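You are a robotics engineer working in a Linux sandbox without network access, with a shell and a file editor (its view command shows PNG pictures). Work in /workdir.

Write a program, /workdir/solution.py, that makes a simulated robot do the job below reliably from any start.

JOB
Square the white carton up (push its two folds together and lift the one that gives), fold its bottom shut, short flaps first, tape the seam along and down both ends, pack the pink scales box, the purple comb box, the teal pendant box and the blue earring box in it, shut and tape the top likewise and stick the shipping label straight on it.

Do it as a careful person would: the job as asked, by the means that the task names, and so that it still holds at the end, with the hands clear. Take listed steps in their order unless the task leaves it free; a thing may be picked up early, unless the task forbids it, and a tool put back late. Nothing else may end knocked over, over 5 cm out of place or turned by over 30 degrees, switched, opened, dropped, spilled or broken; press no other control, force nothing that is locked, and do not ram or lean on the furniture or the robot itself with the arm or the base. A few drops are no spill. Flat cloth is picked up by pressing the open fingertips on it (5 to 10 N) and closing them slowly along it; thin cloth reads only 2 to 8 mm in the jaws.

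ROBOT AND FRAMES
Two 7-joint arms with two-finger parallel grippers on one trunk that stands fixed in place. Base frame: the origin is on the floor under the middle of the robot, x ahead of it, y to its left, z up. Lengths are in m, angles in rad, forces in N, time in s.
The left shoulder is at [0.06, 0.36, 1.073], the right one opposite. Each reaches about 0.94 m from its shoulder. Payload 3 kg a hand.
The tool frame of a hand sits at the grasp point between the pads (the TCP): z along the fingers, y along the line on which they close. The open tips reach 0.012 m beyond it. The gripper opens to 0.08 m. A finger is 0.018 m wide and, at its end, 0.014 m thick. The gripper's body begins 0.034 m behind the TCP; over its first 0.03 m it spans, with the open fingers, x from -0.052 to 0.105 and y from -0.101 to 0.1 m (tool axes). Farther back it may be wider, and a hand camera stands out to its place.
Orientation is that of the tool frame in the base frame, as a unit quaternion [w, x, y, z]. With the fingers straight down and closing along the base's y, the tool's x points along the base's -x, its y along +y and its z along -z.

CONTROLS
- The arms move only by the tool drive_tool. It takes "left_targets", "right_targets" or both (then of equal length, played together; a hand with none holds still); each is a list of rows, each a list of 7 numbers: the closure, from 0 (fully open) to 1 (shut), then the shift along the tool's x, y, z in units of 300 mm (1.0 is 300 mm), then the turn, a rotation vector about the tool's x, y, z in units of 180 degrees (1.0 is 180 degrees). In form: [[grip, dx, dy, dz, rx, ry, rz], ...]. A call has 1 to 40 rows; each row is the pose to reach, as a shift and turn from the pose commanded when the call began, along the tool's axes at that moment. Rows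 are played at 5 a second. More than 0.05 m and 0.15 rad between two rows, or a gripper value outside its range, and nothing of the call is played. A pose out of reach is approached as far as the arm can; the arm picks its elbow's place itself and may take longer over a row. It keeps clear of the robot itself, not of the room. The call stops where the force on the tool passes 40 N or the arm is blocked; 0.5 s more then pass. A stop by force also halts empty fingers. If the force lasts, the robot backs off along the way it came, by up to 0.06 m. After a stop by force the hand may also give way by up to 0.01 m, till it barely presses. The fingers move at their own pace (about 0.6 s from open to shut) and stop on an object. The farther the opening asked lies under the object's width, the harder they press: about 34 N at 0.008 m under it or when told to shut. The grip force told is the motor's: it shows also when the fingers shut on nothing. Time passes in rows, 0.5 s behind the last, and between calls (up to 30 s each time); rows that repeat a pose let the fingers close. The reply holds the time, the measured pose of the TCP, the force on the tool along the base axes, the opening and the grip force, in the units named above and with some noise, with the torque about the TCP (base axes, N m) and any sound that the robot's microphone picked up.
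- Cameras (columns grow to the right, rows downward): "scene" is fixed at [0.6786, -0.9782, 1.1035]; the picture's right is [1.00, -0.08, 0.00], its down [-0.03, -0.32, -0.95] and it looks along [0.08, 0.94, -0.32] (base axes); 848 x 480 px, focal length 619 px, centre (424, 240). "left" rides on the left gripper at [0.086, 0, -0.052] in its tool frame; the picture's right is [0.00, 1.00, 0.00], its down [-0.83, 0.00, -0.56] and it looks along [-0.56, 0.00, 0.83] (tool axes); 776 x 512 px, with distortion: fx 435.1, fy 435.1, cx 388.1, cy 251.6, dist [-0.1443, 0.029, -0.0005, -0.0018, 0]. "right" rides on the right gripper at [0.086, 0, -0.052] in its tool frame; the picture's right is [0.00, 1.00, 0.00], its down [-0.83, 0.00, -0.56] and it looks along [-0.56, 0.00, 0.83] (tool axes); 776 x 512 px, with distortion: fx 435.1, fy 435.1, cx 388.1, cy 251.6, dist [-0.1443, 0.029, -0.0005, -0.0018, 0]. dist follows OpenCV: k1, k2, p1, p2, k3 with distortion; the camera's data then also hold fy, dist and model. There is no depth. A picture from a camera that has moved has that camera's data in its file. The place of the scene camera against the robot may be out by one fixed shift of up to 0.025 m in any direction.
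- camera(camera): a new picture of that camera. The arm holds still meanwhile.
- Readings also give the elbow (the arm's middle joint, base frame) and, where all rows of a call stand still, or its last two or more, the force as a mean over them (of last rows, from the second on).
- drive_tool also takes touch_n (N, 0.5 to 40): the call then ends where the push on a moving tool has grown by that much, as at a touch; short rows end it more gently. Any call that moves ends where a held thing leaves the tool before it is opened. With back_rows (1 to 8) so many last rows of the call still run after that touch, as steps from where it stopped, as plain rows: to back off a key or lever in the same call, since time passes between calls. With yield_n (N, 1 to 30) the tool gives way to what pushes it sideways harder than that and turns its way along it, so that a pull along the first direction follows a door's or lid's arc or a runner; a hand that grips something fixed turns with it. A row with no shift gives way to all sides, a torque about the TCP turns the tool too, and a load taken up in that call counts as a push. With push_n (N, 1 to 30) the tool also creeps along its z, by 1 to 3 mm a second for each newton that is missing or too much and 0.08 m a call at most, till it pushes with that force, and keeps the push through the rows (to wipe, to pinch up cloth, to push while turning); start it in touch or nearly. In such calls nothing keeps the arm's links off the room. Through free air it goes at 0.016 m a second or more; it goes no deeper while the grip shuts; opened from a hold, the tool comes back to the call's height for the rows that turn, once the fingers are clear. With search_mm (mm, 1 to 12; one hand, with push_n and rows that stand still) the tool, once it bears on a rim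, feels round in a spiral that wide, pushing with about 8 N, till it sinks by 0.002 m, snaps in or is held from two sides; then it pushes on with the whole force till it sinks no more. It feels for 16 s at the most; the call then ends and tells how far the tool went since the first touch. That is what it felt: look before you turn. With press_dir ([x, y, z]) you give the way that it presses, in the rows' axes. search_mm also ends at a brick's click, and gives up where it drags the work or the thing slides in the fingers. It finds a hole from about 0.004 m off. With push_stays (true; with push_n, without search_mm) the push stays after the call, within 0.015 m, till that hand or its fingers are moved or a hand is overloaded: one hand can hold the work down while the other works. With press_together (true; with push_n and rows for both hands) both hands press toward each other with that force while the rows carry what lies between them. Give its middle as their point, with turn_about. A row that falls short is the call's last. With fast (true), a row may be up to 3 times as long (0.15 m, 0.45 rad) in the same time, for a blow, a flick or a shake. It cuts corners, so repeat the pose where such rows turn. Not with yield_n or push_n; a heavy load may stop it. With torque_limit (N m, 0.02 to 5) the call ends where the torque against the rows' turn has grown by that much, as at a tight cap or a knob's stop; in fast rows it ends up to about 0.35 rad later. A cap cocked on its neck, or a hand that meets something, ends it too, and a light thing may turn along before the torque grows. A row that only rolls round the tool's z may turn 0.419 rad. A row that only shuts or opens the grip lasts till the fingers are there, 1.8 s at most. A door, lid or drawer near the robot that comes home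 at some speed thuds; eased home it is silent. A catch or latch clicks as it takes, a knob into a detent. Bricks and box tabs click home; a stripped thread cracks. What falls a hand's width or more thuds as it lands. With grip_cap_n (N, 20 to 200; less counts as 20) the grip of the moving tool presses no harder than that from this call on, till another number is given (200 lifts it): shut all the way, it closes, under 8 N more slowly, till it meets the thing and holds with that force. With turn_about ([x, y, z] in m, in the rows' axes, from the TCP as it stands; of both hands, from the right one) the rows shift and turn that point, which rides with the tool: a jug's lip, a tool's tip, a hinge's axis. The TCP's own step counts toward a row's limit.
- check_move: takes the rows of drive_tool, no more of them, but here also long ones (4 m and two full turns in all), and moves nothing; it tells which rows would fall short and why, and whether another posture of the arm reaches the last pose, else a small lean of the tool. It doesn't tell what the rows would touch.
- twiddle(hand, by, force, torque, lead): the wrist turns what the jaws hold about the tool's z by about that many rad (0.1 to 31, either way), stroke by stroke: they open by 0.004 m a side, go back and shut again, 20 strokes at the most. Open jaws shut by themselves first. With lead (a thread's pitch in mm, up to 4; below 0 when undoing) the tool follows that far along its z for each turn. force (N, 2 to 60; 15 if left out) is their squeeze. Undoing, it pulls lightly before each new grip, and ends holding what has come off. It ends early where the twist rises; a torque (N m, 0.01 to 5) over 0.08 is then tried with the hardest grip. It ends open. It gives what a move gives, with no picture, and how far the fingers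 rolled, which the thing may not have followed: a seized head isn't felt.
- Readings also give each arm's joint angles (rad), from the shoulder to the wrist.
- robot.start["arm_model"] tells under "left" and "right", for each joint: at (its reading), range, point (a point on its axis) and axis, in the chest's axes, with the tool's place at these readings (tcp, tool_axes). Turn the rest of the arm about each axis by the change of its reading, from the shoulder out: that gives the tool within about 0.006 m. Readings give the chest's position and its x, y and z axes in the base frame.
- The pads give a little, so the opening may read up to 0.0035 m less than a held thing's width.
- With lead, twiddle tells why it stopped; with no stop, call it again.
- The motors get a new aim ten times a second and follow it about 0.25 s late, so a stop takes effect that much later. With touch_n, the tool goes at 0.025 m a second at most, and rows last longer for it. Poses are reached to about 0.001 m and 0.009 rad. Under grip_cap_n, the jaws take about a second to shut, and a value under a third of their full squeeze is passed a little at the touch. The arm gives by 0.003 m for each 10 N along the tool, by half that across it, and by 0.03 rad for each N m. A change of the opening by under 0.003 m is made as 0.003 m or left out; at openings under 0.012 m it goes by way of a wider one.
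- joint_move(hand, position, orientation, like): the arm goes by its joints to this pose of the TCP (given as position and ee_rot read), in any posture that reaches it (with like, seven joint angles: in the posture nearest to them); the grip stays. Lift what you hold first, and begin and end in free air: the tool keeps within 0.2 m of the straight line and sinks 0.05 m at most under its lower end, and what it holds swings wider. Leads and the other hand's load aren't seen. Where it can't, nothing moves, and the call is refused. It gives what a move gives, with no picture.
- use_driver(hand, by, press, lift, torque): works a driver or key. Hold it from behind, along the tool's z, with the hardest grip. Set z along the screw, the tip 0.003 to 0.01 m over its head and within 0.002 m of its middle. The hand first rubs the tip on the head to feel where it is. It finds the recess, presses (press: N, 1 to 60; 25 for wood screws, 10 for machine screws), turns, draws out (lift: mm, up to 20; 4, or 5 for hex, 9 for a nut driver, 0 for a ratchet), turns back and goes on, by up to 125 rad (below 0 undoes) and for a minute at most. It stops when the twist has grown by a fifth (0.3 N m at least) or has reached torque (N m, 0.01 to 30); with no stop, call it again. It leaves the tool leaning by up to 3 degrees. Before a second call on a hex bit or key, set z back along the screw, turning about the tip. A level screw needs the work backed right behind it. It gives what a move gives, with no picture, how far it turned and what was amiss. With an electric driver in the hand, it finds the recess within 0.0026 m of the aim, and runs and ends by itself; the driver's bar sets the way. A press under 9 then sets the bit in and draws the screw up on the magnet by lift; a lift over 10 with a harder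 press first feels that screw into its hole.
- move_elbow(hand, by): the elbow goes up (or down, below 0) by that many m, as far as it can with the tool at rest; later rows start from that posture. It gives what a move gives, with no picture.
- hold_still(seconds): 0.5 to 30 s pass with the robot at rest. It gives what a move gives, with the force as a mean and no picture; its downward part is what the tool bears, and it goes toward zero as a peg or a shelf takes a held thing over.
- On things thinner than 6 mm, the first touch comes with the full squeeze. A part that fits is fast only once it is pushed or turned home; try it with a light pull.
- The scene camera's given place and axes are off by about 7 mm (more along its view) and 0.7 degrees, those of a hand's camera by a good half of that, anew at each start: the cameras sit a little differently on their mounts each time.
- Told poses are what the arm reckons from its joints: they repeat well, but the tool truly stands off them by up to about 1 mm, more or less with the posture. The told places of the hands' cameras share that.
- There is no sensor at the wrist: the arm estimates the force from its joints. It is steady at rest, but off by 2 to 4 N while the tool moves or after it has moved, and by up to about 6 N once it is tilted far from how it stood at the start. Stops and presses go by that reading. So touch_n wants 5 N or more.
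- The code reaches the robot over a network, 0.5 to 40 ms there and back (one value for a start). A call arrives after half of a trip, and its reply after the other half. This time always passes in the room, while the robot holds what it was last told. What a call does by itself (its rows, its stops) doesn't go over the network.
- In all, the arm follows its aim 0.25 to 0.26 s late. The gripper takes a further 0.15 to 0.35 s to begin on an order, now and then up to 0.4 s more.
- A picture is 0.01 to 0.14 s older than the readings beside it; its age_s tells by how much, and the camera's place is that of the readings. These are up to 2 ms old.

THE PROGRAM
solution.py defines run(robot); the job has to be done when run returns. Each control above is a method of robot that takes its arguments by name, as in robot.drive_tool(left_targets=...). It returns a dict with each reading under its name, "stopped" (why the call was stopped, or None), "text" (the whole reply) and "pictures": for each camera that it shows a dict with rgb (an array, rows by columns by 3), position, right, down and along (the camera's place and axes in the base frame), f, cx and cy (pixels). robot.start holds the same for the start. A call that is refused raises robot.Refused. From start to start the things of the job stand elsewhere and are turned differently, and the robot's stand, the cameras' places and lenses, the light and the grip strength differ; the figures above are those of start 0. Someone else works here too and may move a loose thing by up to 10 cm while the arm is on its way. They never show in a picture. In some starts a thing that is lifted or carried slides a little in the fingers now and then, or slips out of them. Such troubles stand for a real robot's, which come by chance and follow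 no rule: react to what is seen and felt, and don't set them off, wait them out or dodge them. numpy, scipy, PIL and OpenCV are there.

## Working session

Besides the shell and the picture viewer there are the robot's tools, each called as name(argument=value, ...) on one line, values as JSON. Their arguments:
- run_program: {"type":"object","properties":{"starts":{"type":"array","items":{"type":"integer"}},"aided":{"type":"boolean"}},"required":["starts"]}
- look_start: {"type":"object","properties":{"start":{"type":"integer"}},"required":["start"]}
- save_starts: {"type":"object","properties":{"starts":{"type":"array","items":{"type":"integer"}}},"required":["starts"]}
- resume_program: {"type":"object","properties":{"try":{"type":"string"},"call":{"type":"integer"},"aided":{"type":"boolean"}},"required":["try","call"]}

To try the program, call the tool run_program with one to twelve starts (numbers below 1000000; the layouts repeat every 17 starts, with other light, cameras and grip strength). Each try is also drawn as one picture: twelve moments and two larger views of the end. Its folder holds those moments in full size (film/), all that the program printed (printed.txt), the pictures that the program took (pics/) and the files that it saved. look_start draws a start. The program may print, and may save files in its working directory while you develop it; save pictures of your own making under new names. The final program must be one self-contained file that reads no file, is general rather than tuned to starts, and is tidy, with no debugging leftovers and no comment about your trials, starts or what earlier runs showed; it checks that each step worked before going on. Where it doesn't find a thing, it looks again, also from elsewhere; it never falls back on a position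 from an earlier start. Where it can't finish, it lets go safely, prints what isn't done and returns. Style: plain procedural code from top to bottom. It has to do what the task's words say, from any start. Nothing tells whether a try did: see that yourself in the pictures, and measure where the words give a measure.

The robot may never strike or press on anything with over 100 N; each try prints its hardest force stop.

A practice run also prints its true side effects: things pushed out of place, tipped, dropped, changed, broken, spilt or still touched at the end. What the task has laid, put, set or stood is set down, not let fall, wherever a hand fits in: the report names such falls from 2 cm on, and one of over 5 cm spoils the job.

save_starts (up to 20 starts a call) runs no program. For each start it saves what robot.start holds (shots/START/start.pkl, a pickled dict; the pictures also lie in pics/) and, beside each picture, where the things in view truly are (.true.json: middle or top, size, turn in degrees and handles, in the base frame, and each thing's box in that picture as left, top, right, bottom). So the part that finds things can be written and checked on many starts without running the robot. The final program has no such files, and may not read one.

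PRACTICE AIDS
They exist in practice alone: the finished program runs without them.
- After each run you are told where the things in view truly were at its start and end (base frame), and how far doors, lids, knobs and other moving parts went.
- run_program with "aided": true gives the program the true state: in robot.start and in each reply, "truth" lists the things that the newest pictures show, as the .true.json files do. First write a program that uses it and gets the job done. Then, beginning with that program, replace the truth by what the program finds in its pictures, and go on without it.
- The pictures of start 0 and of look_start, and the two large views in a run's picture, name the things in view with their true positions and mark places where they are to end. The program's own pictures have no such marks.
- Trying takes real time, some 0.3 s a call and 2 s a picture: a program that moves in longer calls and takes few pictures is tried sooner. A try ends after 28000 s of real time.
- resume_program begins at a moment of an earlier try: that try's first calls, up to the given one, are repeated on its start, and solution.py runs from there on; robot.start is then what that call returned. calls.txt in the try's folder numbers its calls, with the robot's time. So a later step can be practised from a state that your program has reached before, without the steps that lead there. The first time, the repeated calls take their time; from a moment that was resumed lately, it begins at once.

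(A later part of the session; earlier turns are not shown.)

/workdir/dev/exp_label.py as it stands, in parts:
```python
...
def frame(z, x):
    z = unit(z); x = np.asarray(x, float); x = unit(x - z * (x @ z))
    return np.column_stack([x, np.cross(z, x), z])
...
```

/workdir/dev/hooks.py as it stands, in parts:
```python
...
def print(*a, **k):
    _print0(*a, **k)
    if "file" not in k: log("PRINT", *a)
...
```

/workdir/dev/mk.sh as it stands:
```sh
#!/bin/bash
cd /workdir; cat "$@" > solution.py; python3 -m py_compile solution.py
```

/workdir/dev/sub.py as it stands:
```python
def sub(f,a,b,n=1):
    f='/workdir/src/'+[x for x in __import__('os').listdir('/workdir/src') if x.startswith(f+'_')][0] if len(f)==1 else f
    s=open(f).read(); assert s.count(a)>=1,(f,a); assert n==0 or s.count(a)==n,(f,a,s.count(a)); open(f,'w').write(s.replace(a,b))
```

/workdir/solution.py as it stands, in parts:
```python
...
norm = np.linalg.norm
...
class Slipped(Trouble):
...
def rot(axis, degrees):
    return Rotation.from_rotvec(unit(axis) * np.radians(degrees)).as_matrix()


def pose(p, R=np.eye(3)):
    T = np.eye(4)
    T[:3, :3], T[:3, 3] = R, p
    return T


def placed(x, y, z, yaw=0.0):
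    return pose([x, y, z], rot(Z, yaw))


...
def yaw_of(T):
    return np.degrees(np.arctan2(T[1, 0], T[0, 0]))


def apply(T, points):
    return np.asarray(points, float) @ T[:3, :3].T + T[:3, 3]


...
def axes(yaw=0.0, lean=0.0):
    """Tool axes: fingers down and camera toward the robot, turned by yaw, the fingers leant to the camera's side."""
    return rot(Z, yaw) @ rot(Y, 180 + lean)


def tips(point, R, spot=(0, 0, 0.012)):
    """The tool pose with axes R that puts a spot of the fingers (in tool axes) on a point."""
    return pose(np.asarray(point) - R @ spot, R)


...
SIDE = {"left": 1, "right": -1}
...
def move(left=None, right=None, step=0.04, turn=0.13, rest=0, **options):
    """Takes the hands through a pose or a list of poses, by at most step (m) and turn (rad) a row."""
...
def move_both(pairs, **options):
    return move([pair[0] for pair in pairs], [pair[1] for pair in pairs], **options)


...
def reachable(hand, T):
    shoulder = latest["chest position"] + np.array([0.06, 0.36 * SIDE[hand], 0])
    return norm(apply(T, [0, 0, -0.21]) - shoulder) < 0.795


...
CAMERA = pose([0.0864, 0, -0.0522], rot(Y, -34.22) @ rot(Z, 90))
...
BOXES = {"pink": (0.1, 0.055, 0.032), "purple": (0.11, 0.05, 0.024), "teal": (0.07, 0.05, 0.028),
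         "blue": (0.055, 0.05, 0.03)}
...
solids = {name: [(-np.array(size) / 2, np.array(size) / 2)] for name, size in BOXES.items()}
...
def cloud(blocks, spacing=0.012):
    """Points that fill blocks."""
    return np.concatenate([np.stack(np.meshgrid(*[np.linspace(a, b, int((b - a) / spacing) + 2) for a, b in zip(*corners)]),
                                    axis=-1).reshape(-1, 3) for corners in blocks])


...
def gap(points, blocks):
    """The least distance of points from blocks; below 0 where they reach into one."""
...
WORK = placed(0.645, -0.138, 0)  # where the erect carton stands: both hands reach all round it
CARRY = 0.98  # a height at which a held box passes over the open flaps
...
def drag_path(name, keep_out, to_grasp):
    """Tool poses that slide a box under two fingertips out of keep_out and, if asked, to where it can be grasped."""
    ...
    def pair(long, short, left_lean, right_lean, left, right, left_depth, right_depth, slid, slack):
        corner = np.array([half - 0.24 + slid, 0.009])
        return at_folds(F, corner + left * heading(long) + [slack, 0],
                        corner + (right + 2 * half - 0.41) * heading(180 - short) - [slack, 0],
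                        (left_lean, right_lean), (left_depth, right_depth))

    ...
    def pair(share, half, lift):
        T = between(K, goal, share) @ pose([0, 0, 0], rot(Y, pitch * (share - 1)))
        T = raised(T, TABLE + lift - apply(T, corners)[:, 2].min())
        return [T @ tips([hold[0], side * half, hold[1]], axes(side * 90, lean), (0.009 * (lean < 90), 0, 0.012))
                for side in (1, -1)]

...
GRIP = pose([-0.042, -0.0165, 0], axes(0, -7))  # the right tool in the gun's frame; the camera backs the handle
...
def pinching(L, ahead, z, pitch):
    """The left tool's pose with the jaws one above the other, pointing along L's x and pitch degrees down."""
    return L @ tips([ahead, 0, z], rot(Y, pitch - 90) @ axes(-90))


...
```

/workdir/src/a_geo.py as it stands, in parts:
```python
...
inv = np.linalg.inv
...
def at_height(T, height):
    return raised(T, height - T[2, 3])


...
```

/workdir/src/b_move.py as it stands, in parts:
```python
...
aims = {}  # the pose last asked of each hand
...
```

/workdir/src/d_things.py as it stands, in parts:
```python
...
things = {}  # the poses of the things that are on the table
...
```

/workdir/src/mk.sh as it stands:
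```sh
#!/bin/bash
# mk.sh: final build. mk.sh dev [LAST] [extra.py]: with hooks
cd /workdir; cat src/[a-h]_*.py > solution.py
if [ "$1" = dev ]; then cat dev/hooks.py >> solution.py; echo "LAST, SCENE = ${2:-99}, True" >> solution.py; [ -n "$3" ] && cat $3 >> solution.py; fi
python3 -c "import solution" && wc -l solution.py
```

```bash
cd /workdir && PYTHONPATH=dev python3 - <<'E'
from sub import sub
sub('e', '''rest=1)
        except Trouble as trouble:
            print(f"The {name} box did not slide all the way, because {trouble}.")
        things[name] = at_height(aims["left"] @ inv(path[0]) @ things[name], things[name][2, 3])
''', '''rest=1)
            things[name] = path[-1] @ inv(path[0]) @ things[name]
        except Trouble as trouble:
            print(f"The {name} box did not slide all the way, because {trouble}.")
''')
E
awk 'length>120{print FILENAME":"FNR":"$0}' src/*.py
```

```text
src/d_things.py:53:    spots = [(min(x - 0.02 - 0.8 * (height - 0.98), 0.74), y, height, 0.13)] + [(0.56, y + dy, 1.1, 0.45) for dy in (0, 0.18, -0.18)]
src/d_things.py:82:        spots = {hand: pose([x, min(y + side * 0.28, 0.17), height], axes(side * 90, lean)) for hand, side in SIDE.items()}
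src/d_things.py:120:    return np.concatenate([np.stack(np.meshgrid(*[np.linspace(a, b, int((b - a) / spacing) + 2) for a, b in zip(*corners)]),
src/e_boxes.py:20:        if -170 < yaw < 70 and T[1, 3] > WORK[1, 3] + 0.23 and reachable("left", T) and reachable("left", at_height(T, CARRY)):
src/e_boxes.py:70:        for other in sorted(set(BOXES) & set(things) - {name}, key=lambda other: norm((things[other] - things[name])[:2, 3])):
src/e_boxes.py:71:            path = gap(apply(things[other], cloud(solids[other])), around) < 0 and drag_path(other, keep_out + around, False)
src/e_boxes.py:142:    """Carries the held box into the carton and sets it on the stack. Down on the floor, a tilt keeps the wrist clear."""
src/f_carton.py:31:        return min(gap(points, fixed), 0.015) - 0.02 * crowding - 0.01 * abs(F[1, 3] - WORK[1, 3]) - 0.0005 * abs(yaw_of(F))
src/f_carton.py:35:        goal = max((placed(WORK[0, 3], y, F[2, 3], yaw) for y in np.arange(-0.33, -0.1, 0.005) for yaw in (0, -5, 5)), key=worth)
src/f_carton.py:74:    """With fingers pressing both folds, half from F, opens the carton past square and leaves it lying. False if it stays flat."""
src/f_carton.py:112:    """Brings the fingers against both folds of the flat carton. Returns its pose and the folds' distance from its middle."""
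src/f_carton.py:189:    """Bends both end flaps far in, each with one finger of an open hand, so that they stay flat. C: between the creases."""
src/f_carton.py:191:        return [C @ tips([end * (0.1218 - inward), 0, z], rot(Y, -pitch * (end > 0)) @ axes(-90 * end, lean), (0, -0.054, 0.012))
src/f_carton.py:198:    move_both([pair(0.005, 0.072, 20, 20), pair(0.02, 0.069, 20, 18), pair(0.032, 0.062, 20, 16), pair(0.042, 0.045, 20, 14),
src/f_carton.py:200:    blocked = move_both([pair(0.04, 0, 16, 5), pair(0.038, -0.036, 15, 0), pair(0.028, -0.037, 15, 0)], step=0.003, touch_n=25)
src/f_carton.py:228:    for y, z, step in ((0.13, 0.15, 0.04), (0.045, 0.12, 0.04), (0.045, 0.068, 0.01), (0.09, 0.068, 0.005), (0.075, 0.15, 0.01)):
src/g_tape.py:11:    """The line of the gripped handle as a frame in the tool's, judged by how wide it looks, and where the gun's plate ends."""
src/g_tape.py:18:    tail, front, edge = (CAMERA[:3, :3] @ [0, (v - view["cy"]) / view["fy"], 1] for v in (160, 330, 315 + np.argmax([*plate, True])))
src/g_tape.py:19:    tail, front = tail * view["f"] * 0.02 / np.median(widths[150:170]), front * view["f"] * 0.02 / np.median(widths[320:340])
src/g_tape.py:27:    """The right tool's pose in the held gun's frame. The handle's tail comes into view once the gun has slid far forward."""
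src/g_tape.py:132:        """Rolls along the far (1) or near (-1) end. The handle gives in the jaws, and holds better the more it is twisted."""
src/g_tape.py:258:        move(left=[pinching(E, ahead, z, 45) for ahead, z in ((0.025, 0.035), (0.033, 0.06), (0.033, 0.14))], step=0.008, rest=2)
src/g_tape.py:281:    move(left=[pinching(L, ahead, z, 55) for ahead, z in ((0.012, 0.087), (0.005, 0.075), (-0.006, 0.06), (-0.018, 0.045),
src/g_tape.py:288:    move(left=[pinching(L, ahead, z, 55) for ahead, z in ((-0.04, 0.018), (-0.06, 0.018), (-0.07, 0.02), (-0.09, 0.06))], step=0.003)
```

```bash
cd /workdir && cat src/[a-h]_*.py > /tmp/before.py && PYTHONPATH=dev python3 - <<'E'
from sub import sub
sub('d', '''    spots = [(min(x - 0.02 - 0.8 * (height - 0.98), 0.74), y, height, 0.13)] + [(0.56, y + dy, 1.1, 0.45) for dy in (0, 0.18, -0.18)]
    for x, y, z, radius in spots:
''', '''    above = (min(x - 0.02 - 0.8 * (height - 0.98), 0.74), y, height, 0.13)
    for x, y, z, radius in [above] + [(0.56, y + dy, 1.1, 0.45) for dy in (0, 0.18, -0.18)]:
''')
sub('d', '''        spots = {hand: pose([x, min(y + side * 0.28, 0.17), height], axes(side * 90, lean)) for hand, side in SIDE.items()}
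''', '''        spots = {hand: pose([x, min(y + side * 0.28, 0.17), height], axes(side * 90, lean))
                 for hand, side in SIDE.items()}
''')
sub('d', '''    return np.concatenate([np.stack(np.meshgrid(*[np.linspace(a, b, int((b - a) / spacing) + 2) for a, b in zip(*corners)]),
                                    axis=-1).reshape(-1, 3) for corners in blocks])
''', '''    grids = [[np.linspace(a, b, int((b - a) / spacing) + 2) for a, b in zip(low, high)] for low, high in blocks]
    return np.concatenate([np.stack(np.meshgrid(*grid), axis=-1).reshape(-1, 3) for grid in grids])
''')
sub('e', '''        if -170 < yaw < 70 and T[1, 3] > WORK[1, 3] + 0.23 and reachable("left", T) and reachable("left", at_height(T, CARRY)):
''', '''        in_reach = -170 < yaw < 70 and reachable("left", T) and reachable("left", at_height(T, CARRY))
        if in_reach and T[1, 3] > WORK[1, 3] + 0.23:
''')
sub('e', '''    for size in (1, 0.7):
        around = [(pose(things[name][:3, 3]), size * np.array([-0.11, -0.2, -1]), size * np.array([0.11, 0.16, 0.005]))]
        for other in sorted(set(BOXES) & set(things) - {name}, key=lambda other: norm((things[other] - things[name])[:2, 3])):
            path = gap(apply(things[other], cloud(solids[other])), around) < 0 and drag_path(other, keep_out + around, False)
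''', '''    middle = things[name][:3, 3]
    for size in (1, 0.7):
        around = [(pose(middle), size * np.array([-0.11, -0.2, -1]), size * np.array([0.11, 0.16, 0.005]))]
        for other in sorted(other_boxes(name), key=lambda other: norm(things[other][:2, 3] - middle[:2])):
            path = box_gap(other, around) < 0 and drag_path(other, keep_out + around, False)
''')
sub('e', '''def box_grasp(''', '''def other_boxes(name):
    return [other for other in BOXES if other in things and other != name]


def box_gap(name, blocks):
    return gap(apply(things[name], cloud(solids[name])), blocks)


def box_grasp(''')
sub('e', '''    room = min(0.005, gap(apply(B, outline), blocks) - 0.001)''', '''    room = min(0.005, box_gap(name, blocks) - 0.001)''')
sub('e', '''        gaps = {name: gap(apply(things[name], cloud(solids[name])), keep_out) for name in BOXES}
        name = min(gaps, key=gaps.get)
        if gaps[name] > 0:
''', '''        name = min(BOXES, key=lambda name: box_gap(name, keep_out))
        if box_gap(name, keep_out) > 0:
''')
sub('e', '''    for other in set(BOXES) & set(things) - {name}:
''', '''    for other in other_boxes(name):
''')
sub('e', '''"""Carries the held box into the carton and sets it on the stack. Down on the floor, a tilt keeps the wrist clear."""''',
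 '''"""Sets the held box on the stack in the carton. Down on the carton's floor, a tilt keeps the wrist clear."""''')
sub('f', '''        return min(gap(points, fixed), 0.015) - 0.02 * crowding - 0.01 * abs(F[1, 3] - WORK[1, 3]) - 0.0005 * abs(yaw_of(F))

''', '''        detour = 0.01 * abs(F[1, 3] - WORK[1, 3]) + 0.0005 * abs(yaw_of(F))
        return min(gap(points, fixed), 0.015) - 0.02 * crowding - detour

''')
sub('f', '''        goal = max((placed(WORK[0, 3], y, F[2, 3], yaw) for y in np.arange(-0.33, -0.1, 0.005) for yaw in (0, -5, 5)), key=worth)
''', '''        places = [placed(WORK[0, 3], y, F[2, 3], yaw) for y in np.arange(-0.33, -0.1, 0.005) for yaw in (0, -5, 5)]
        goal = max(places, key=worth)
''')
sub('f', '''"""With fingers pressing both folds, half from F, opens the carton past square and leaves it lying. False if it stays flat."""''',
'''"""Opens the carton at F past square and leaves it lying. The fingers press both folds, half from its middle.

    Returns False if it stays flat.
    """''')
sub('f', '''"""Brings the fingers against both folds of the flat carton. Returns its pose and the folds' distance from its middle."""''',
'''"""Brings the fingers against both folds of the flat carton. Returns its pose and half their distance."""''')
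sub('f', '''"""Bends both end flaps far in, each with one finger of an open hand, so that they stay flat. C: between the creases."""''',
'''"""Bends both end flaps far in, so that they stay flat, each with one finger. C lies between the creases."""''')
sub('f', '''        return [C @ tips([end * (0.1218 - inward), 0, z], rot(Y, -pitch * (end > 0)) @ axes(-90 * end, lean), (0, -0.054, 0.012))
                for end in (-1, 1)]
''', '''        return [C @ tips([end * (0.1218 - inward), 0, z], rot(Y, -pitch * (end > 0)) @ axes(-90 * end, lean),
                         (0, -0.054, 0.012)) for end in (-1, 1)]
''')
sub('f', '''    move_both([pair(0.005, 0.072, 20, 20), pair(0.02, 0.069, 20, 18), pair(0.032, 0.062, 20, 16), pair(0.042, 0.045, 20, 14),
               pair(0.042, 0.02, 18, 10)], step=0.005, rest=1)
    blocked = move_both([pair(0.04, 0, 16, 5), pair(0.038, -0.036, 15, 0), pair(0.028, -0.037, 15, 0)], step=0.003, touch_n=25)
''', '''    move_both([pair(0.005, 0.072, 20, 20), pair(0.02, 0.069, 20, 18), pair(0.032, 0.062, 20, 16),
               pair(0.042, 0.045, 20, 14), pair(0.042, 0.02, 18, 10)], step=0.005, rest=1)
    blocked = move_both([pair(0.04, 0, 16, 5), pair(0.038, -0.036, 15, 0), pair(0.028, -0.037, 15, 0)],
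                        step=0.003, touch_n=25)
''')
sub('f', '''    for y, z, step in ((0.13, 0.15, 0.04), (0.045, 0.12, 0.04), (0.045, 0.068, 0.01), (0.09, 0.068, 0.005), (0.075, 0.15, 0.01)):
''', '''    for y, z, step in ((0.13, 0.15, 0.04), (0.045, 0.12, 0.04), (0.045, 0.068, 0.01), (0.09, 0.068, 0.005),
                       (0.075, 0.15, 0.01)):
''')
sub('g', '''"""The line of the gripped handle as a frame in the tool's, judged by how wide it looks, and where the gun's plate ends."""''',
'''"""The gripped handle's line as a frame in the tool's, judged by how wide it looks, and where the plate ends."""''')
sub('g', '''    tail, front, edge = (CAMERA[:3, :3] @ [0, (v - view["cy"]) / view["fy"], 1] for v in (160, 330, 315 + np.argmax([*plate, True])))
    tail, front = tail * view["f"] * 0.02 / np.median(widths[150:170]), front * view["f"] * 0.02 / np.median(widths[320:340])
    along''', '''    tail, front = (ray(view, v) * view["f"] * 0.02 / np.median(widths[v - 10:v + 10]) for v in (160, 330))
    edge = ray(view, 315 + np.argmax([*plate, True]))
    along''')
sub('g', '''def see_handle():''', '''def ray(view, v):
    """The line of sight through the middle of a picture's row, in the tool's axes."""
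    return CAMERA[:3, :3] @ [0, (v - view["cy"]) / view["fy"], 1]


def see_handle():''')
sub('g', '''    ray = CAMERA[:3, :3] @ [0, (tail - view["cy"]) / view["fy"], 1]
    return pose((0.064 * ray[0] / ray[2] - 0.027) * X) @ GRIP if tail else GRIP
''', '''    x, _, z = ray(view, tail)
    return pose((0.064 * x / z - 0.027) * X) @ GRIP if tail else GRIP
''')
sub('g', '''"""The right tool's pose in the held gun's frame. The handle's tail comes into view once the gun has slid far forward."""''',
'''"""The right tool's pose in the held gun's frame. The handle's tail shows once the gun has slid far forward."""''')
sub('g', '''"""Rolls along the far (1) or near (-1) end. The handle gives in the jaws, and holds better the more it is twisted."""''',
'''"""Rolls along the far (1) or near (-1) end. The handle gives in the jaws, less so the more it is twisted."""''')
sub('g', '''        move(left=[pinching(E, ahead, z, 45) for ahead, z in ((0.025, 0.035), (0.033, 0.06), (0.033, 0.14))], step=0.008, rest=2)
''', '''        peeling = ((0.025, 0.035), (0.033, 0.06), (0.033, 0.14))
        move(left=[pinching(E, *point, 45) for point in peeling], step=0.008, rest=2)
''')
sub('g', '''    move(left=[pinching(L, ahead, z, 55) for ahead, z in ((0.012, 0.087), (0.005, 0.075), (-0.006, 0.06), (-0.018, 0.045),
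                                                         (-0.027, 0.03), (-0.031, 0.02))], step=0.005, rest=2)
''', '''    laying = ((0.012, 0.087), (0.005, 0.075), (-0.006, 0.06), (-0.018, 0.045), (-0.027, 0.03), (-0.031, 0.02))
    move(left=[pinching(L, *point, 55) for point in laying], step=0.005, rest=2)
''')
sub('g', '''    move(left=[pinching(L, ahead, z, 55) for ahead, z in ((-0.04, 0.018), (-0.06, 0.018), (-0.07, 0.02), (-0.09, 0.06))], step=0.003)
''', '''    leaving = ((-0.04, 0.018), (-0.06, 0.018), (-0.07, 0.02), (-0.09, 0.06))
    move(left=[pinching(L, *point, 55) for point in leaving], step=0.003)
''')
E
awk 'length>120{print FILENAME":"FNR":"$0}' src/*.py; src/mk.sh; python3 -m pyflakes solution.py 2>&1 | head; cat dev/fake.py | head -30
```

```text
1311 solution.py
python3.13: No module named pyflakes
# kinematic dry run of the whole program: python3 fake.py [layouts]
from plan import *
import importlib, kin
exec(open('/workdir/src/h_run.py').read(), vt.__dict__)
src=open('/workdir/src/e_boxes.py').read(); exec(src[src.index('def drag_box'):src.index('def clear_boxes')], vt.__dict__)
src=open('/workdir/src/b_move.py').read(); exec(src[src.index('def grip'):src.index('def settle')], vt.__dict__)
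Q={}; BAD={}; HIT={}; cnt=[0]
def site():
    f=sys._getframe(2); out=[]
    while f and len(out)<2:
        if f.f_code.co_name not in ('drive','move','move_both','travel','grip','<lambda>','<module>','settle'): out.append('%s:%d'%(f.f_code.co_name,f.f_lineno))
        f=f.f_back
    return '/'.join(out[::-1])
def fdrive(paths,**o):
    s=site(); n=max(map(len,paths.values()))
    for k in list(range(0,n,3))+[n-1]:
        W={}
        for h,p in paths.items():
            T=p[min(k,len(p)-1)]; Q[h],e=kin.ik(h,T,Q[h],20,0.15); lo,hi=kin.M[h]['rng'].T
            m=np.minimum(Q[h]-lo,hi-Q[h]); r=norm(apply(T,[0,0,-.21])-[.06,.36*SIDE[h],1.073])
            P=hand_points(T,jaws[h] if jaws[h] else .05); P=np.r_[P,apply(T,cloud([([-.06,-.06,-.27],[.06,.06,-.16])],.04))]
            for nm in things:
                if nm=='carton' and not any(w in s for w in ('take_gun','hover','locate:','peel','park','put_gun','pick_box','drag_box')): continue
                if nm=='gun' and h=='right' and any(w in s for w in ('gun','tape','roll')): continue
                if nm=='label' and 'label' in s and h=='left' and 'hover' not in s: continue
                if nm in BOXES and any(w in s for w in ('_box','in_carton')): continue
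                g=gap(P,obstacles(nm))
                if g<.006 and g<HIT.get((s,h,nm),[9])[0]: p=min(P,key=lambda p:gap(p[None],obstacles(nm))); HIT[s,h,nm]=(g,apply(inv(T),p).round(3),p.round(3))
            if P[:,2].min()<TABLE-.004: HIT[s,h,'table']=(P[:,2].min()-TABLE,)
            if e>.002 or r>.797 or m.min()<.06:
```

run_program(starts=[56,57,58,59,60,61])

```text
start 56: the program ran to its end; ended at 1030 s after 470 calls; force stops 0; side effects: none; picture: runs/094_start56/film.png
truly, at the start (base frame, m): white carton middle [0.673, -0.078, 0.742], turned -73.0 degrees; pink scales box middle [0.608, 0.122, 0.756], turned -85.0 degrees; white carton inside top [0.63, -0.091, 0.828], turned -73.0 degrees; purple comb box middle [0.728, 0.158, 0.752], turned 64.0 degrees; teal pendant box middle [0.654, 0.281, 0.754], turned -78.0 degrees; blue earring box middle [0.829, 0.331, 0.755], turned 131.0 degrees; shipping label middle [0.876, 0.142, 0.815], turned -112.0 degrees; white carton left bottom flap middle [0.576, -0.071, 0.749], turned to 0.0 degrees (shut 90.0, open 0.0); white carton front bottom flap middle [0.583, -0.105, 0.742], turned to 0.0 degrees (shut 90.0, open 0.0); white carton left wall middle [0.662, -0.044, 0.749], turned to 2.0 degrees (shut 90.0, open 0.0); white carton back bottom flap middle [0.632, -0.268, 0.752], turned to 0.0 degrees (shut 90.0, open 0.0); white carton right bottom flap middle [0.646, -0.3, 0.745], turned to -0.0 degrees (shut 90.0, open 0.0); white carton back wall middle [0.722, -0.241, 0.752], turned to 178.0 degrees (shut 90.0, open 0.0); white carton left top flap middle [0.749, -0.018, 0.749], turned to 0.0 degrees (shut 90.0, open 0.0); white carton right wall middle [0.732,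 -0.274, 0.745], turned to 2.0 degrees (shut 90.0, open 0.0); white carton front top flap middle [0.762, -0.051, 0.742], turned to 0.0 degrees (shut 90.0, open 0.0)
truly, at the end (base frame, m): white carton middle [0.642, -0.054, 0.793], turned 0.0 degrees; shipping label middle [0.647, -0.094, 0.845], turned -90.0 degrees; teal tape gun middle [0.774, -0.513, 0.769], turned -13.0 degrees; white carton back top flap middle [0.637, -0.185, 0.843], turned to 90.2 degrees (shut 90.0, open 0.0); white carton back wall middle [0.638, -0.228, 0.792], turned to 88.4 degrees (shut 90.0, open 0.0); white carton front top flap middle [0.642, -0.097, 0.843], turned to 90.2 degrees (shut 90.0, open 0.0); white carton left top flap middle [0.561, -0.142, 0.838], turned to 91.7 degrees (shut 90.0, open 0.0); white carton right top flap middle [0.719, -0.139, 0.836], turned to 94.2 degrees (shut 90.0, open 0.0); white carton left wall middle [0.518, -0.141, 0.793], turned to 91.6 degrees (shut 90.0, open 0.0)
truly, parts that move: white carton left bottom flap turns from 90 (shut) to 0 (open) degrees: 0 at the start, 0 to 161.1 on the way, 89.7 at the end; white carton front bottom flap turns from 90 (shut) to 0 (open) degrees: 0 at the start, 0 to 89.8 on the way, 89.8 at the end; white carton left wall turns from 90 (shut) to 0 (open) degrees: 2 at the start, 2 to 135 on the way, 91.6 at the end; white carton back bottom flap turns from 90 (shut) to 0 (open) degrees: 0 at the start, 0 to 90 on the way, 89.8 at the end; white carton right bottom flap turns from 90 (shut) to 0 (open) degrees: -0 at the start, -0 to 154.8 on the way, 89.7 at the end; white carton back wall turns from 90 (shut) to 0 (open) degrees: 178 at the start, 45 to 178 on the way, 88.4 at the end; white carton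 left top flap turns from 90 (shut) to 0 (open) degrees: 0 at the start, 0 to 157.9 on the way, 91.7 at the end; white carton right wall turns from 90 (shut) to 0 (open) degrees: 2 at the start, 2 to 135 on the way, 91.6 at the end
The carton is packed, taped and labelled.

start 57: the program ran to its end; ended at 1057 s after 481 calls; force stops 0; side effects: none; picture: runs/094_start57/film.png
truly, at the start (base frame, m): white carton middle [0.716, -0.161, 0.742], turned -72.0 degrees; pink scales box middle [0.587, 0.134, 0.756], turned -123.0 degrees; white carton inside top [0.673, -0.175, 0.828], turned -72.0 degrees; purple comb box middle [0.715, 0.101, 0.752], turned -136.0 degrees; teal pendant box middle [0.576, 0.246, 0.754], turned 39.0 degrees; blue earring box middle [0.77, 0.283, 0.755], turned 155.0 degrees; shipping label middle [0.85, 0.099, 0.815], turned -79.0 degrees; white carton front bottom flap middle [0.626, -0.191, 0.742], turned to 0.0 degrees (shut 90.0, open 0.0); white carton left bottom flap middle [0.619, -0.156, 0.749], turned to 0.0 degrees (shut 90.0, open 0.0); white carton back bottom flap middle [0.68, -0.352, 0.752], turned to 0.0 degrees (shut 90.0, open 0.0); white carton right bottom flap middle [0.695, -0.384, 0.745], turned to -0.0 degrees (shut 90.0, open 0.0); white carton left wall middle [0.704, -0.128, 0.749], turned to 2.0 degrees (shut 90.0, open 0.0); white carton back wall middle [0.769, -0.322, 0.752], turned to 178.0 degrees (shut 90.0, open 0.0); white carton right wall middle [0.78, -0.356, 0.745], turned to 2.0 degrees (shut 90.0, open 0.0); white carton left top flap middle [0.79, -0.099, 0.749], turned to 0.0 degrees (shut 90.0, open 0.0); white carton front top flap middle [0.805, -0.132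, 0.742], turned to 0.0 degrees (shut 90.0, open 0.0)
truly, at the end (base frame, m): white carton middle [0.644, -0.05, 0.793], turned 0.0 degrees; shipping label middle [0.648, -0.096, 0.845], turned -90.0 degrees; teal tape gun middle [0.747, -0.554, 0.769], turned 12.0 degrees; white carton back top flap middle [0.639, -0.18, 0.843], turned to 90.1 degrees (shut 90.0, open 0.0); white carton back wall middle [0.639, -0.223, 0.792], turned to 88.2 degrees (shut 90.0, open 0.0); white carton front top flap middle [0.644, -0.093, 0.843], turned to 90.3 degrees (shut 90.0, open 0.0); white carton left top flap middle [0.563, -0.138, 0.838], turned to 91.9 degrees (shut 90.0, open 0.0); label feeder middle [0.876, 0.104, 0.777], turned -79.0 degrees; white carton right top flap middle [0.72, -0.135, 0.837], turned to 92.8 degrees (shut 90.0, open 0.0)
truly, parts that move: white carton front bottom flap turns from 90 (shut) to 0 (open) degrees: 0 at the start, 0 to 90 on the way, 89.8 at the end; white carton left bottom flap turns from 90 (shut) to 0 (open) degrees: 0 at the start, 0 to 161.7 on the way, 89.7 at the end; white carton back bottom flap turns from 90 (shut) to 0 (open) degrees: 0 at the start, 0 to 90.3 on the way, 89.8 at the end; white carton right bottom flap turns from 90 (shut) to 0 (open) degrees: -0 at the start, -0 to 154.3 on the way, 89.7 at the end; white carton left wall turns from 90 (shut) to 0 (open) degrees: 2 at the start, 2 to 135 on the way, 91.8 at the end; white carton back wall turns from 90 (shut) to 0 (open) degrees: 178 at the start, 45 to 178 on the way, 88.2 at the end; white carton right wall turns from 90 (shut) to 0 (open) degrees: 2 at the start, 2 to 135 on the way, 91.8 at the end; white carton left top flap turns from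 90 (shut) to 0 (open) degrees: 0 at the start, 0 to 157.8 on the way, 91.9 at the end
The tape gun is not back yet, because a held thing slipped out of the fingers.
The carton is packed, taped and labelled.

start 58: the program ran to its end; ended at 1131 s after 526 calls; force stops 0; side effects: none; picture: runs/094_start58/film.png
truly, at the start (base frame, m): white carton middle [0.71, -0.137, 0.742], turned -79.0 degrees; pink scales box middle [0.647, 0.144, 0.756], turned -103.0 degrees; white carton inside top [0.666, -0.146, 0.828], turned -79.0 degrees; purple comb box middle [0.769, 0.085, 0.752], turned -65.0 degrees; teal pendant box middle [0.753, 0.348, 0.754], turned 76.0 degrees; blue earring box middle [0.705, 0.254, 0.755], turned 120.0 degrees; shipping label middle [0.875, 0.089, 0.815], turned -85.0 degrees; white carton front bottom flap middle [0.618, -0.155, 0.742], turned to 0.0 degrees (shut 90.0, open 0.0); white carton back bottom flap middle [0.65, -0.322, 0.752], turned to 0.0 degrees (shut 90.0, open 0.0); white carton left bottom flap middle [0.615, -0.12, 0.749], turned to 0.0 degrees (shut 90.0, open 0.0); label feeder middle [0.901, 0.092, 0.777], turned -85.0 degrees; white carton right bottom flap middle [0.66, -0.356, 0.745], turned to -0.0 degrees (shut 90.0, open 0.0); white carton left wall middle [0.703, -0.103, 0.749], turned to 2.0 degrees (shut 90.0, open 0.0); white carton back wall middle [0.742, -0.304, 0.752], turned to 178.0 degrees (shut 90.0, open 0.0); white carton left top flap middle [0.792, -0.086, 0.749], turned to 0.0 degrees (shut 90.0, open 0.0); white carton right wall middle [0.748, -0.339, 0.745], turned to 2.0 degrees (shut 90.0, open 0.0)
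truly, at the end (base frame, m): white carton middle [0.638, -0.051, 0.792], turned 2.0 degrees; shipping label middle [0.645, -0.093, 0.845], turned -87.0 degrees; white carton back top flap middle [0.643, -0.181, 0.843], turned to 90.2 degrees (shut 90.0, open 0.0); white carton back wall middle [0.645, -0.224, 0.792], turned to 90.6 degrees (shut 90.0, open 0.0); white carton front top flap middle [0.639, -0.094, 0.843], turned to 90.3 degrees (shut 90.0, open 0.0); white carton left top flap middle [0.562, -0.14, 0.838], turned to 91.7 degrees (shut 90.0, open 0.0); teal tape gun middle [0.85, -0.539, 0.769], turned -6.0 degrees; white carton right top flap middle [0.72, -0.135, 0.837], turned to 93.5 degrees (shut 90.0, open 0.0); white carton left wall middle [0.519, -0.142, 0.792], turned to 89.4 degrees (shut 90.0, open 0.0)
truly, parts that move: white carton front bottom flap turns from 90 (shut) to 0 (open) degrees: 0 at the start, 0 to 90.3 on the way, 90 at the end; white carton back bottom flap turns from 90 (shut) to 0 (open) degrees: 0 at the start, 0 to 90.3 on the way, 90 at the end; white carton left bottom flap turns from 90 (shut) to 0 (open) degrees: 0 at the start, 0 to 161.1 on the way, 89.7 at the end; white carton right bottom flap turns from 90 (shut) to 0 (open) degrees: -0 at the start, -0 to 154.1 on the way, 89.7 at the end; white carton left wall turns from 90 (shut) to 0 (open) degrees: 2 at the start, 2 to 134.7 on the way, 89.4 at the end; white carton back wall turns from 90 (shut) to 0 (open) degrees: 178 at the start, 45.3 to 178 on the way, 90.6 at the end; white carton left top flap turns from 90 (shut) to 0 (open) degrees: 0 at the start, 0 to 157.7 on the way, 91.7 at the end; white carton right wall turns from 90 (shut) to 0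 (open) degrees: 2 at the start, 2 to 134.7 on the way, 89.4 at the end
Laying the gun down, because the gun has slid in the fingers.
The carton is packed, taped and labelled.

start 59: the program ran to its end; ended at 132 s after 59 calls; force stops 0; side effects: none; picture: runs/094_start59/film.png
truly, at the start (base frame, m): white carton middle [0.718, -0.183, 0.742], turned -95.0 degrees; pink scales box middle [0.653, 0.148, 0.756], turned -100.0 degrees; white carton inside top [0.673, -0.179, 0.828], turned -95.0 degrees; purple comb box middle [0.625, 0.033, 0.752], turned 15.0 degrees; teal pendant box middle [0.729, 0.291, 0.754], turned 44.0 degrees; blue earring box middle [0.768, 0.161, 0.755], turned -94.0 degrees; shipping label middle [0.75, 0.045, 0.815], turned -97.0 degrees; white carton front bottom flap middle [0.624, -0.175, 0.742], turned to 0.0 degrees (shut 90.0, open 0.0); white carton left bottom flap middle [0.631, -0.14, 0.749], turned to 0.0 degrees (shut 90.0, open 0.0); white carton back bottom flap middle [0.61, -0.344, 0.752], turned to 0.0 degrees (shut 90.0, open 0.0); white carton left wall middle [0.721, -0.148, 0.749], turned to 2.0 degrees (shut 90.0, open 0.0); white carton back wall middle [0.703, -0.353, 0.752], turned to 178.0 degrees (shut 90.0, open 0.0); white carton left top flap middle [0.811, -0.156, 0.749], turned to 0.0 degrees (shut 90.0, open 0.0); white carton front top flap middle [0.811, -0.192, 0.742], turned to 0.0 degrees (shut 90.0, open 0.0); white carton back top flap middle [0.796, -0.361, 0.752], turned to 0.0 degrees (shut 90.0, open 0.0); label feeder middle [0.775, 0.041, 0.777], turned -97.0 degrees
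truly, at the end (base frame, m): white carton middle [0.661, -0.176, 0.862], turned 85.0 degrees; pink scales box middle [0.653, 0.148, 0.756], turned -100.0 degrees; purple comb box middle [0.625, 0.033, 0.752], turned 15.0 degrees; teal pendant box middle [0.729, 0.291, 0.754], turned 44.0 degrees; blue earring box middle [0.768, 0.161, 0.755], turned -94.0 degrees; shipping label middle [0.75, 0.045, 0.815], turned -97.0 degrees; white carton left bottom flap middle [0.562, -0.274, 0.982], turned to 0.1 degrees (shut 90.0, open 0.0); white carton left wall middle [0.652, -0.282, 0.982], turned to 99.2 degrees (shut 90.0, open 0.0); white carton back bottom flap middle [0.553, -0.341, 0.862], turned to 0.0 degrees (shut 90.0, open 0.0); white carton back wall middle [0.646, -0.349, 0.862], turned to 80.8 degrees (shut 90.0, open 0.0); white carton left top flap middle [0.741, -0.289, 0.982], turned to 0.1 degrees (shut 90.0, open 0.0); white carton back top flap middle [0.74, -0.357, 0.862], turned to 0.0 degrees (shut 90.0, open 0.0); white carton front bottom flap middle [0.567, -0.168, 0.862], turned to 0.0 degrees (shut 90.0, open 0.0); teal tape gun middle [0.768, -0.589, 0.769], turned 21.0 degrees; label feeder middle [0.775, 0.041, 0.777], turned -97.0 degrees; white carton front top flap middle [0.754, -0.184, 0.862], turned to 0.1 degrees (shut 90.0, open 0.0)
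truly, parts that move: white carton front bottom flap turns from 90 (shut) to 0 (open) degrees: 0 at the start, 0 to 0 on the way, 0 at the end; white carton left bottom flap turns from 90 (shut) to 0 (open) degrees: 0 at the start, 0 to 0.1 on the way, 0.1 at the end; white carton back bottom flap turns from 90 (shut) to 0 (open) degrees: 0 at the start, 0 to 0 on the way, 0 at the end; white carton left wall turns from 90 (shut) to 0 (open) degrees: 2 at the start, 2 to 135 on the way, 99.2 at the end; white carton back wall turns from 90 (shut) to 0 (open) degrees: 178 at the start, 45 to 178 on the way, 80.8 at the end; white carton left top flap turns from 90 (shut) to 0 (open) degrees: 0 at the start, 0 to 0.1 on the way, 0.1 at the end; white carton front top flap turns from 90 (shut) to 0 (open) degrees: 0 at the start, 0 to 0.1 on the way, 0.1 at the end; white carton back top flap turns from 90 (shut) to 0 (open) degrees: 0 at the start, 0 to 0 on the way, 0 at the end
Stopped because the carton does not have the shape it should. Not done: square the carton up, fold the bottom shut, tape the bottom, turn the carton over, pack the boxes, fold the top shut, tape the top, stick the label on.

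start 60: the program ran to its end; ended at 1017 s after 466 calls; force stops 0; side effects: none; picture: runs/094_start60/film.png
truly, at the start (base frame, m): white carton middle [0.725, -0.065, 0.742], turned -90.0 degrees; pink scales box middle [0.586, 0.123, 0.756], turned 176.0 degrees; white carton inside top [0.68, -0.065, 0.828], turned -90.0 degrees; purple comb box middle [0.718, 0.169, 0.752], turned 80.0 degrees; teal pendant box middle [0.59, 0.364, 0.754], turned -85.0 degrees; blue earring box middle [0.723, 0.354, 0.755], turned 147.0 degrees; shipping label middle [0.83, 0.17, 0.815], turned -90.0 degrees; white carton front bottom flap middle [0.631, -0.065, 0.742], turned to 0.0 degrees (shut 90.0, open 0.0); white carton back bottom flap middle [0.631, -0.235, 0.752], turned to 0.0 degrees (shut 90.0, open 0.0); white carton left bottom flap middle [0.635, -0.03, 0.749], turned to 0.0 degrees (shut 90.0, open 0.0); white carton right bottom flap middle [0.635, -0.27, 0.745], turned to -0.0 degrees (shut 90.0, open 0.0); white carton back wall middle [0.725, -0.235, 0.752], turned to 178.0 degrees (shut 90.0, open 0.0); white carton left wall middle [0.725, -0.03, 0.749], turned to 2.0 degrees (shut 90.0, open 0.0); white carton right wall middle [0.725, -0.271, 0.745], turned to 2.0 degrees (shut 90.0, open 0.0); label feeder middle [0.856, 0.17, 0.777], turned -90.0 degrees; white carton left top flap middle [0.815, -0.03, 0.749], turned to 0.0 degrees (shut 90.0, open 0.0)
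truly, at the end (base frame, m): white carton middle [0.642, -0.051, 0.793], turned 2.0 degrees; shipping label middle [0.648, -0.096, 0.846], turned -88.0 degrees; teal tape gun middle [0.736, -0.474, 0.769], turned 3.0 degrees; white carton back top flap middle [0.641, -0.182, 0.843], turned to 89.8 degrees (shut 90.0, open 0.0); white carton back wall middle [0.642, -0.224, 0.792], turned to 88.0 degrees (shut 90.0, open 0.0); white carton front top flap middle [0.644, -0.094, 0.844], turned to 89.9 degrees (shut 90.0, open 0.0); white carton left top flap middle [0.564, -0.142, 0.839], turned to 91.5 degrees (shut 90.0, open 0.0); label feeder middle [0.856, 0.17, 0.777], turned -90.0 degrees; white carton right top flap middle [0.721, -0.133, 0.837], turned to 94.0 degrees (shut 90.0, open 0.0); white carton left wall middle [0.52, -0.142, 0.793], turned to 92.0 degrees (shut 90.0, open 0.0)
truly, parts that move: white carton front bottom flap turns from 90 (shut) to 0 (open) degrees: 0 at the start, 0 to 89.6 on the way, 89.6 at the end; white carton back bottom flap turns from 90 (shut) to 0 (open) degrees: 0 at the start, 0 to 89.6 on the way, 89.6 at the end; white carton left bottom flap turns from 90 (shut) to 0 (open) degrees: 0 at the start, 0 to 158.4 on the way, 89.7 at the end; white carton right bottom flap turns from 90 (shut) to 0 (open) degrees: -0 at the start, -0 to 155 on the way, 89.7 at the end; white carton back wall turns from 90 (shut) to 0 (open) degrees: 178 at the start, 45 to 178 on the way, 88 at the end; white carton left wall turns from 90 (shut) to 0 (open) degrees: 2 at the start, 2 to 135 on the way, 92 at the end; white carton right wall turns from 90 (shut) to 0 (open) degrees: 2 at the start, 2 to 135 on the way, 92 at the end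; white carton left top flap turns from 90 (shut) to 0 (open) degrees: 0 at the start, 0 to 157.7 on the way, 91.5 at the end
The carton is packed, taped and labelled.

start 61: the program ran to its end; ended at 1866 s after 939 calls; force stops 0; side effects: none; picture: runs/094_start61/film.png
truly, at the start (base frame, m): white carton middle [0.725, -0.201, 0.742], turned -94.0 degrees; pink scales box middle [0.605, 0.047, 0.756], turned -87.0 degrees; white carton inside top [0.681, -0.198, 0.828], turned -94.0 degrees; purple comb box middle [0.713, 0.068, 0.752], turned 89.0 degrees; teal pendant box middle [0.66, 0.181, 0.754], turned -173.0 degrees; blue earring box middle [0.76, 0.23, 0.755], turned 73.0 degrees; shipping label middle [0.83, 0.07, 0.815], turned -90.0 degrees; label feeder middle [0.856, 0.07, 0.777], turned -90.0 degrees; white carton back bottom flap middle [0.62, -0.364, 0.752], turned to 0.0 degrees (shut 90.0, open 0.0); white carton front bottom flap middle [0.631, -0.195, 0.742], turned to 0.0 degrees (shut 90.0, open 0.0); white carton left bottom flap middle [0.638, -0.16, 0.749], turned to 0.0 degrees (shut 90.0, open 0.0); white carton right bottom flap middle [0.622, -0.4, 0.745], turned to -0.0 degrees (shut 90.0, open 0.0); white carton back wall middle [0.714, -0.37, 0.752], turned to 178.0 degrees (shut 90.0, open 0.0); white carton left wall middle [0.727, -0.166, 0.749], turned to 2.0 degrees (shut 90.0, open 0.0)
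truly, at the end (base frame, m): white carton middle [0.648, -0.05, 0.792], turned 1.0 degrees; purple comb box middle [0.654, -0.138, 0.789], turned -90.0 degrees; teal pendant box middle [0.653, -0.174, 0.815], turned 90.0 degrees; blue earring box middle [0.653, -0.103, 0.816], turned -90.0 degrees; shipping label middle [0.83, 0.07, 0.815], turned -90.0 degrees; teal tape gun middle [0.72, -0.377, 0.789], turned -73.0 degrees; white carton back top flap middle [0.65, -0.18, 0.844], turned to 89.4 degrees (shut 90.0, open 0.0); white carton back wall middle [0.651, -0.224, 0.792], turned to 89.9 degrees (shut 90.0, open 0.0); white carton front top flap middle [0.649, -0.093, 0.843], turned to 89.5 degrees (shut 90.0, open 0.0); white carton left top flap middle [0.571, -0.138, 0.838], turned to 91.8 degrees (shut 90.0, open 0.0); label feeder middle [0.856, 0.07, 0.777], turned -90.0 degrees; white carton right top flap middle [0.729, -0.135, 0.838], turned to 92.0 degrees (shut 90.0, open 0.0); white carton left wall middle [0.528, -0.139, 0.792], turned to 90.1 degrees (shut 90.0, open 0.0)
truly, parts that move: white carton back bottom flap turns from 90 (shut) to 0 (open) degrees: 0 at the start, 0 to 90.3 on the way, 90 at the end; white carton front bottom flap turns from 90 (shut) to 0 (open) degrees: 0 at the start, -0.1 to 90.3 on the way, 90 at the end; white carton left bottom flap turns from 90 (shut) to 0 (open) degrees: 0 at the start, 0 to 155.1 on the way, 89.7 at the end; white carton right bottom flap turns from 90 (shut) to 0 (open) degrees: -0 at the start, -0 to 158.3 on the way, 89.7 at the end; white carton back wall turns from 90 (shut) to 0 (open) degrees: 178 at the start, 45 to 178 on the way, 89.9 at the end; white carton left wall turns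 from 90 (shut) to 0 (open) degrees: 2 at the start, 2 to 135 on the way, 90.1 at the end; white carton right wall turns from 90 (shut) to 0 (open) degrees: 2 at the start, 2 to 135 on the way, 90.1 at the end; white carton back top flap turns from 90 (shut) to 0 (open) degrees: 0 at the start, 0 to 89.5 on the way, 89.4 at the end
Laying the gun down, because the gun has slid in the fingers.
The tape gun is not back yet, because a held thing slipped out of the fingers.
Laying the gun down, because the gun has slid in the fingers.
The tape gun is not back yet, because a held thing slipped out of the fingers.
The tape gun is not back yet, because the tape gun could not be grasped.
The tape gun is not back yet, because the tape gun could not be grasped.
The tape gun is not back yet, because the tape gun could not be grasped.
The tape gun is not back yet, because the tape gun could not be grasped.
The tape gun is not back yet, because the tape gun could not be grasped.
Stopped because the tape gun could not be laid back. Not done: tape the top, stick the label on.
```

View /workdir/runs/094_start59/film.png

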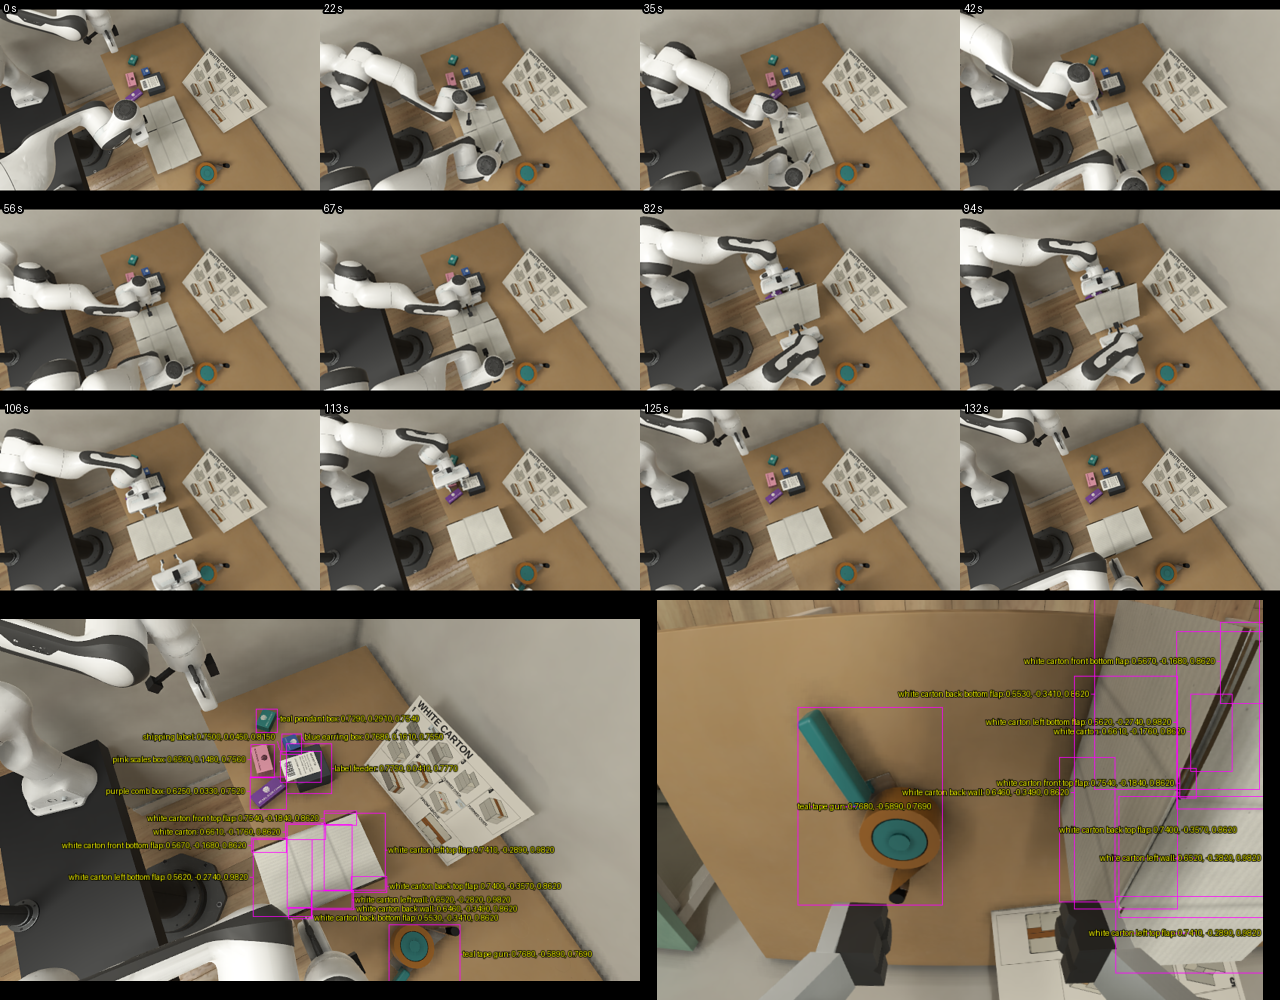

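```bash
cd /workdir && ls runs/094_start59/pics | grep png | tail -8; ls runs/094_start61/pics | grep png | wc -l; tail -5 runs/094_start59/calls.txt; cat dev/mont.py; cat dev/vt.py | head -50
```

```text
019_left.png
020_right.png
028_left.png
029_right.png
066_left.png
067_right.png
069_left.png
070_right.png
240
55 118.8 s drive_tool
56 124.3 s drive_tool
57 125.2 s drive_tool
58 126.6 s drive_tool
59 132.1 s drive_tool
import sys,os
from PIL import Image, ImageDraw
def mont(files,out,cols=2,scale=1.0):
    ims=[Image.open(f).convert('RGB') for f in files]
    w=max(i.size[0] for i in ims); h=max(i.size[1] for i in ims)
    w,h=int(w*scale),int(h*scale)
    rows=(len(ims)+cols-1)//cols
    M=Image.new('RGB',(w*cols,h*rows))
    for k,im in enumerate(ims):
        if 'FLIP' in os.environ and 'scene' not in files[k]: im=im.rotate(180)
        im=im.resize((int(im.size[0]*scale),int(im.size[1]*scale)),Image.LANCZOS)
        ImageDraw.Draw(im).text((4,4),files[k].split('/')[-1],fill=(255,0,0))
        M.paste(im,((k%cols)*w,(k//cols)*h))
    M.save(out,quality=90)
if __name__=='__main__':
    mont(sys.argv[3:],'/workdir/dev/m.jpg',int(sys.argv[1]),float(sys.argv[2]))
import sys,pickle,json,glob,time; sys.path.insert(0,'/workdir/dev')
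for f in ('a_geo','b_move','c_vis','d_things','e_boxes','f_carton','g_tape'): exec(open('/workdir/src/%s.py'%f).read())
import os; os.chdir('/workdir')
from col import truthof
np.set_printoptions(suppress=True,precision=4,linewidth=200)
def tool_of(r,h):
    w,x,y,z=r[h+'_ee_rot']; return pose(r[h+'_position'],Rotation.from_quat([x,y,z,w]).as_matrix())
def shot(s,h,cam=None):
    r=pickle.load(open('/workdir/shots/%d/start.pkl'%s,'rb')); p=r['pictures'][h]
    v=make_view(p,r[h+'_grip_width'],cam or calib(s,h)); v['rgb']=p['rgb']; return v
def draw(v,items,scale=1):
    im=cv2.resize(v['rgb'][...,::-1],None,fx=scale,fy=scale,interpolation=cv2.INTER_CUBIC)
    for model,T in items:
        eye=apply(inv(T),v['eye'][:3,3])
        for c,P,a,b in model:
            rim=(((eye-P)*a).sum(1)>0)!=(((eye-P)*b).sum(1)>0)
            for u,w in zip(*project(v,apply(T,P[rim]))):
                if np.isfinite(u): cv2.circle(im,(int((u+.5)*scale),int((w+.5)*scale)),1,(0,0,255),-1)
    return im
def mont(ims,cols,path='/workdir/dev/m.jpg'):
    ims=list(ims)+[ims[0]*0]*(-len(ims)%cols); cv2.imwrite(path,np.vstack([np.hstack(ims[i:i+cols]) for i in range(0,len(ims),cols)]))
def runview(f,cam=None,w=0.08):
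    j=json.load(open(f.replace('.png','.json'))); j['rgb']=cv2.imread(f.replace('.json','.png'))[...,::-1].copy()
    w=j.get('opening',w)
    if j.get('camera') and cam is None: cam={k:np.array(x) for k,x in j['camera'].items()}
    v=make_view(j,w,cam or calib(int(f.split('start')[1].split('/')[0]),'left' if '_left_' in f else 'right')); v['rgb']=j['rgb']; v['things']={k:np.array(x) for k,x in j.get('things',{}).items()}; v['hands']={k:np.array(x) for k,x in j.get('hands',{}).items()}; v['truth']={t['name']:t for t in j.get('truth') or []}; return v

CAL=pickle.load(open('dev/cal.pkl','rb')) if os.path.exists('dev/cal.pkl') else {}
def calib(s,h):
    if (s,h) not in CAL:
        r=pickle.load(open('/workdir/shots/%d/start.pkl'%s,'rb')); CAL[s,h]=calibrate([r['pictures'][h]],r[h+'_grip_width']); pickle.dump(CAL,open('dev/cal.pkl','wb'))
    return CAL[s,h]

def layer(v,k): return cv2.cvtColor(np.uint8(np.nan_to_num(v[k],nan=.5).clip(0,1)*255),cv2.COLOR_GRAY2BGR)
def rv(run,n): return runview(glob.glob('/workdir/runs/%03d_*/v%03d_*.png'%(run,n))[0]) if isinstance(run,int) else runview(glob.glob('/workdir/runs/%s*/v%03d_*.png'%(run,n))[0])
```

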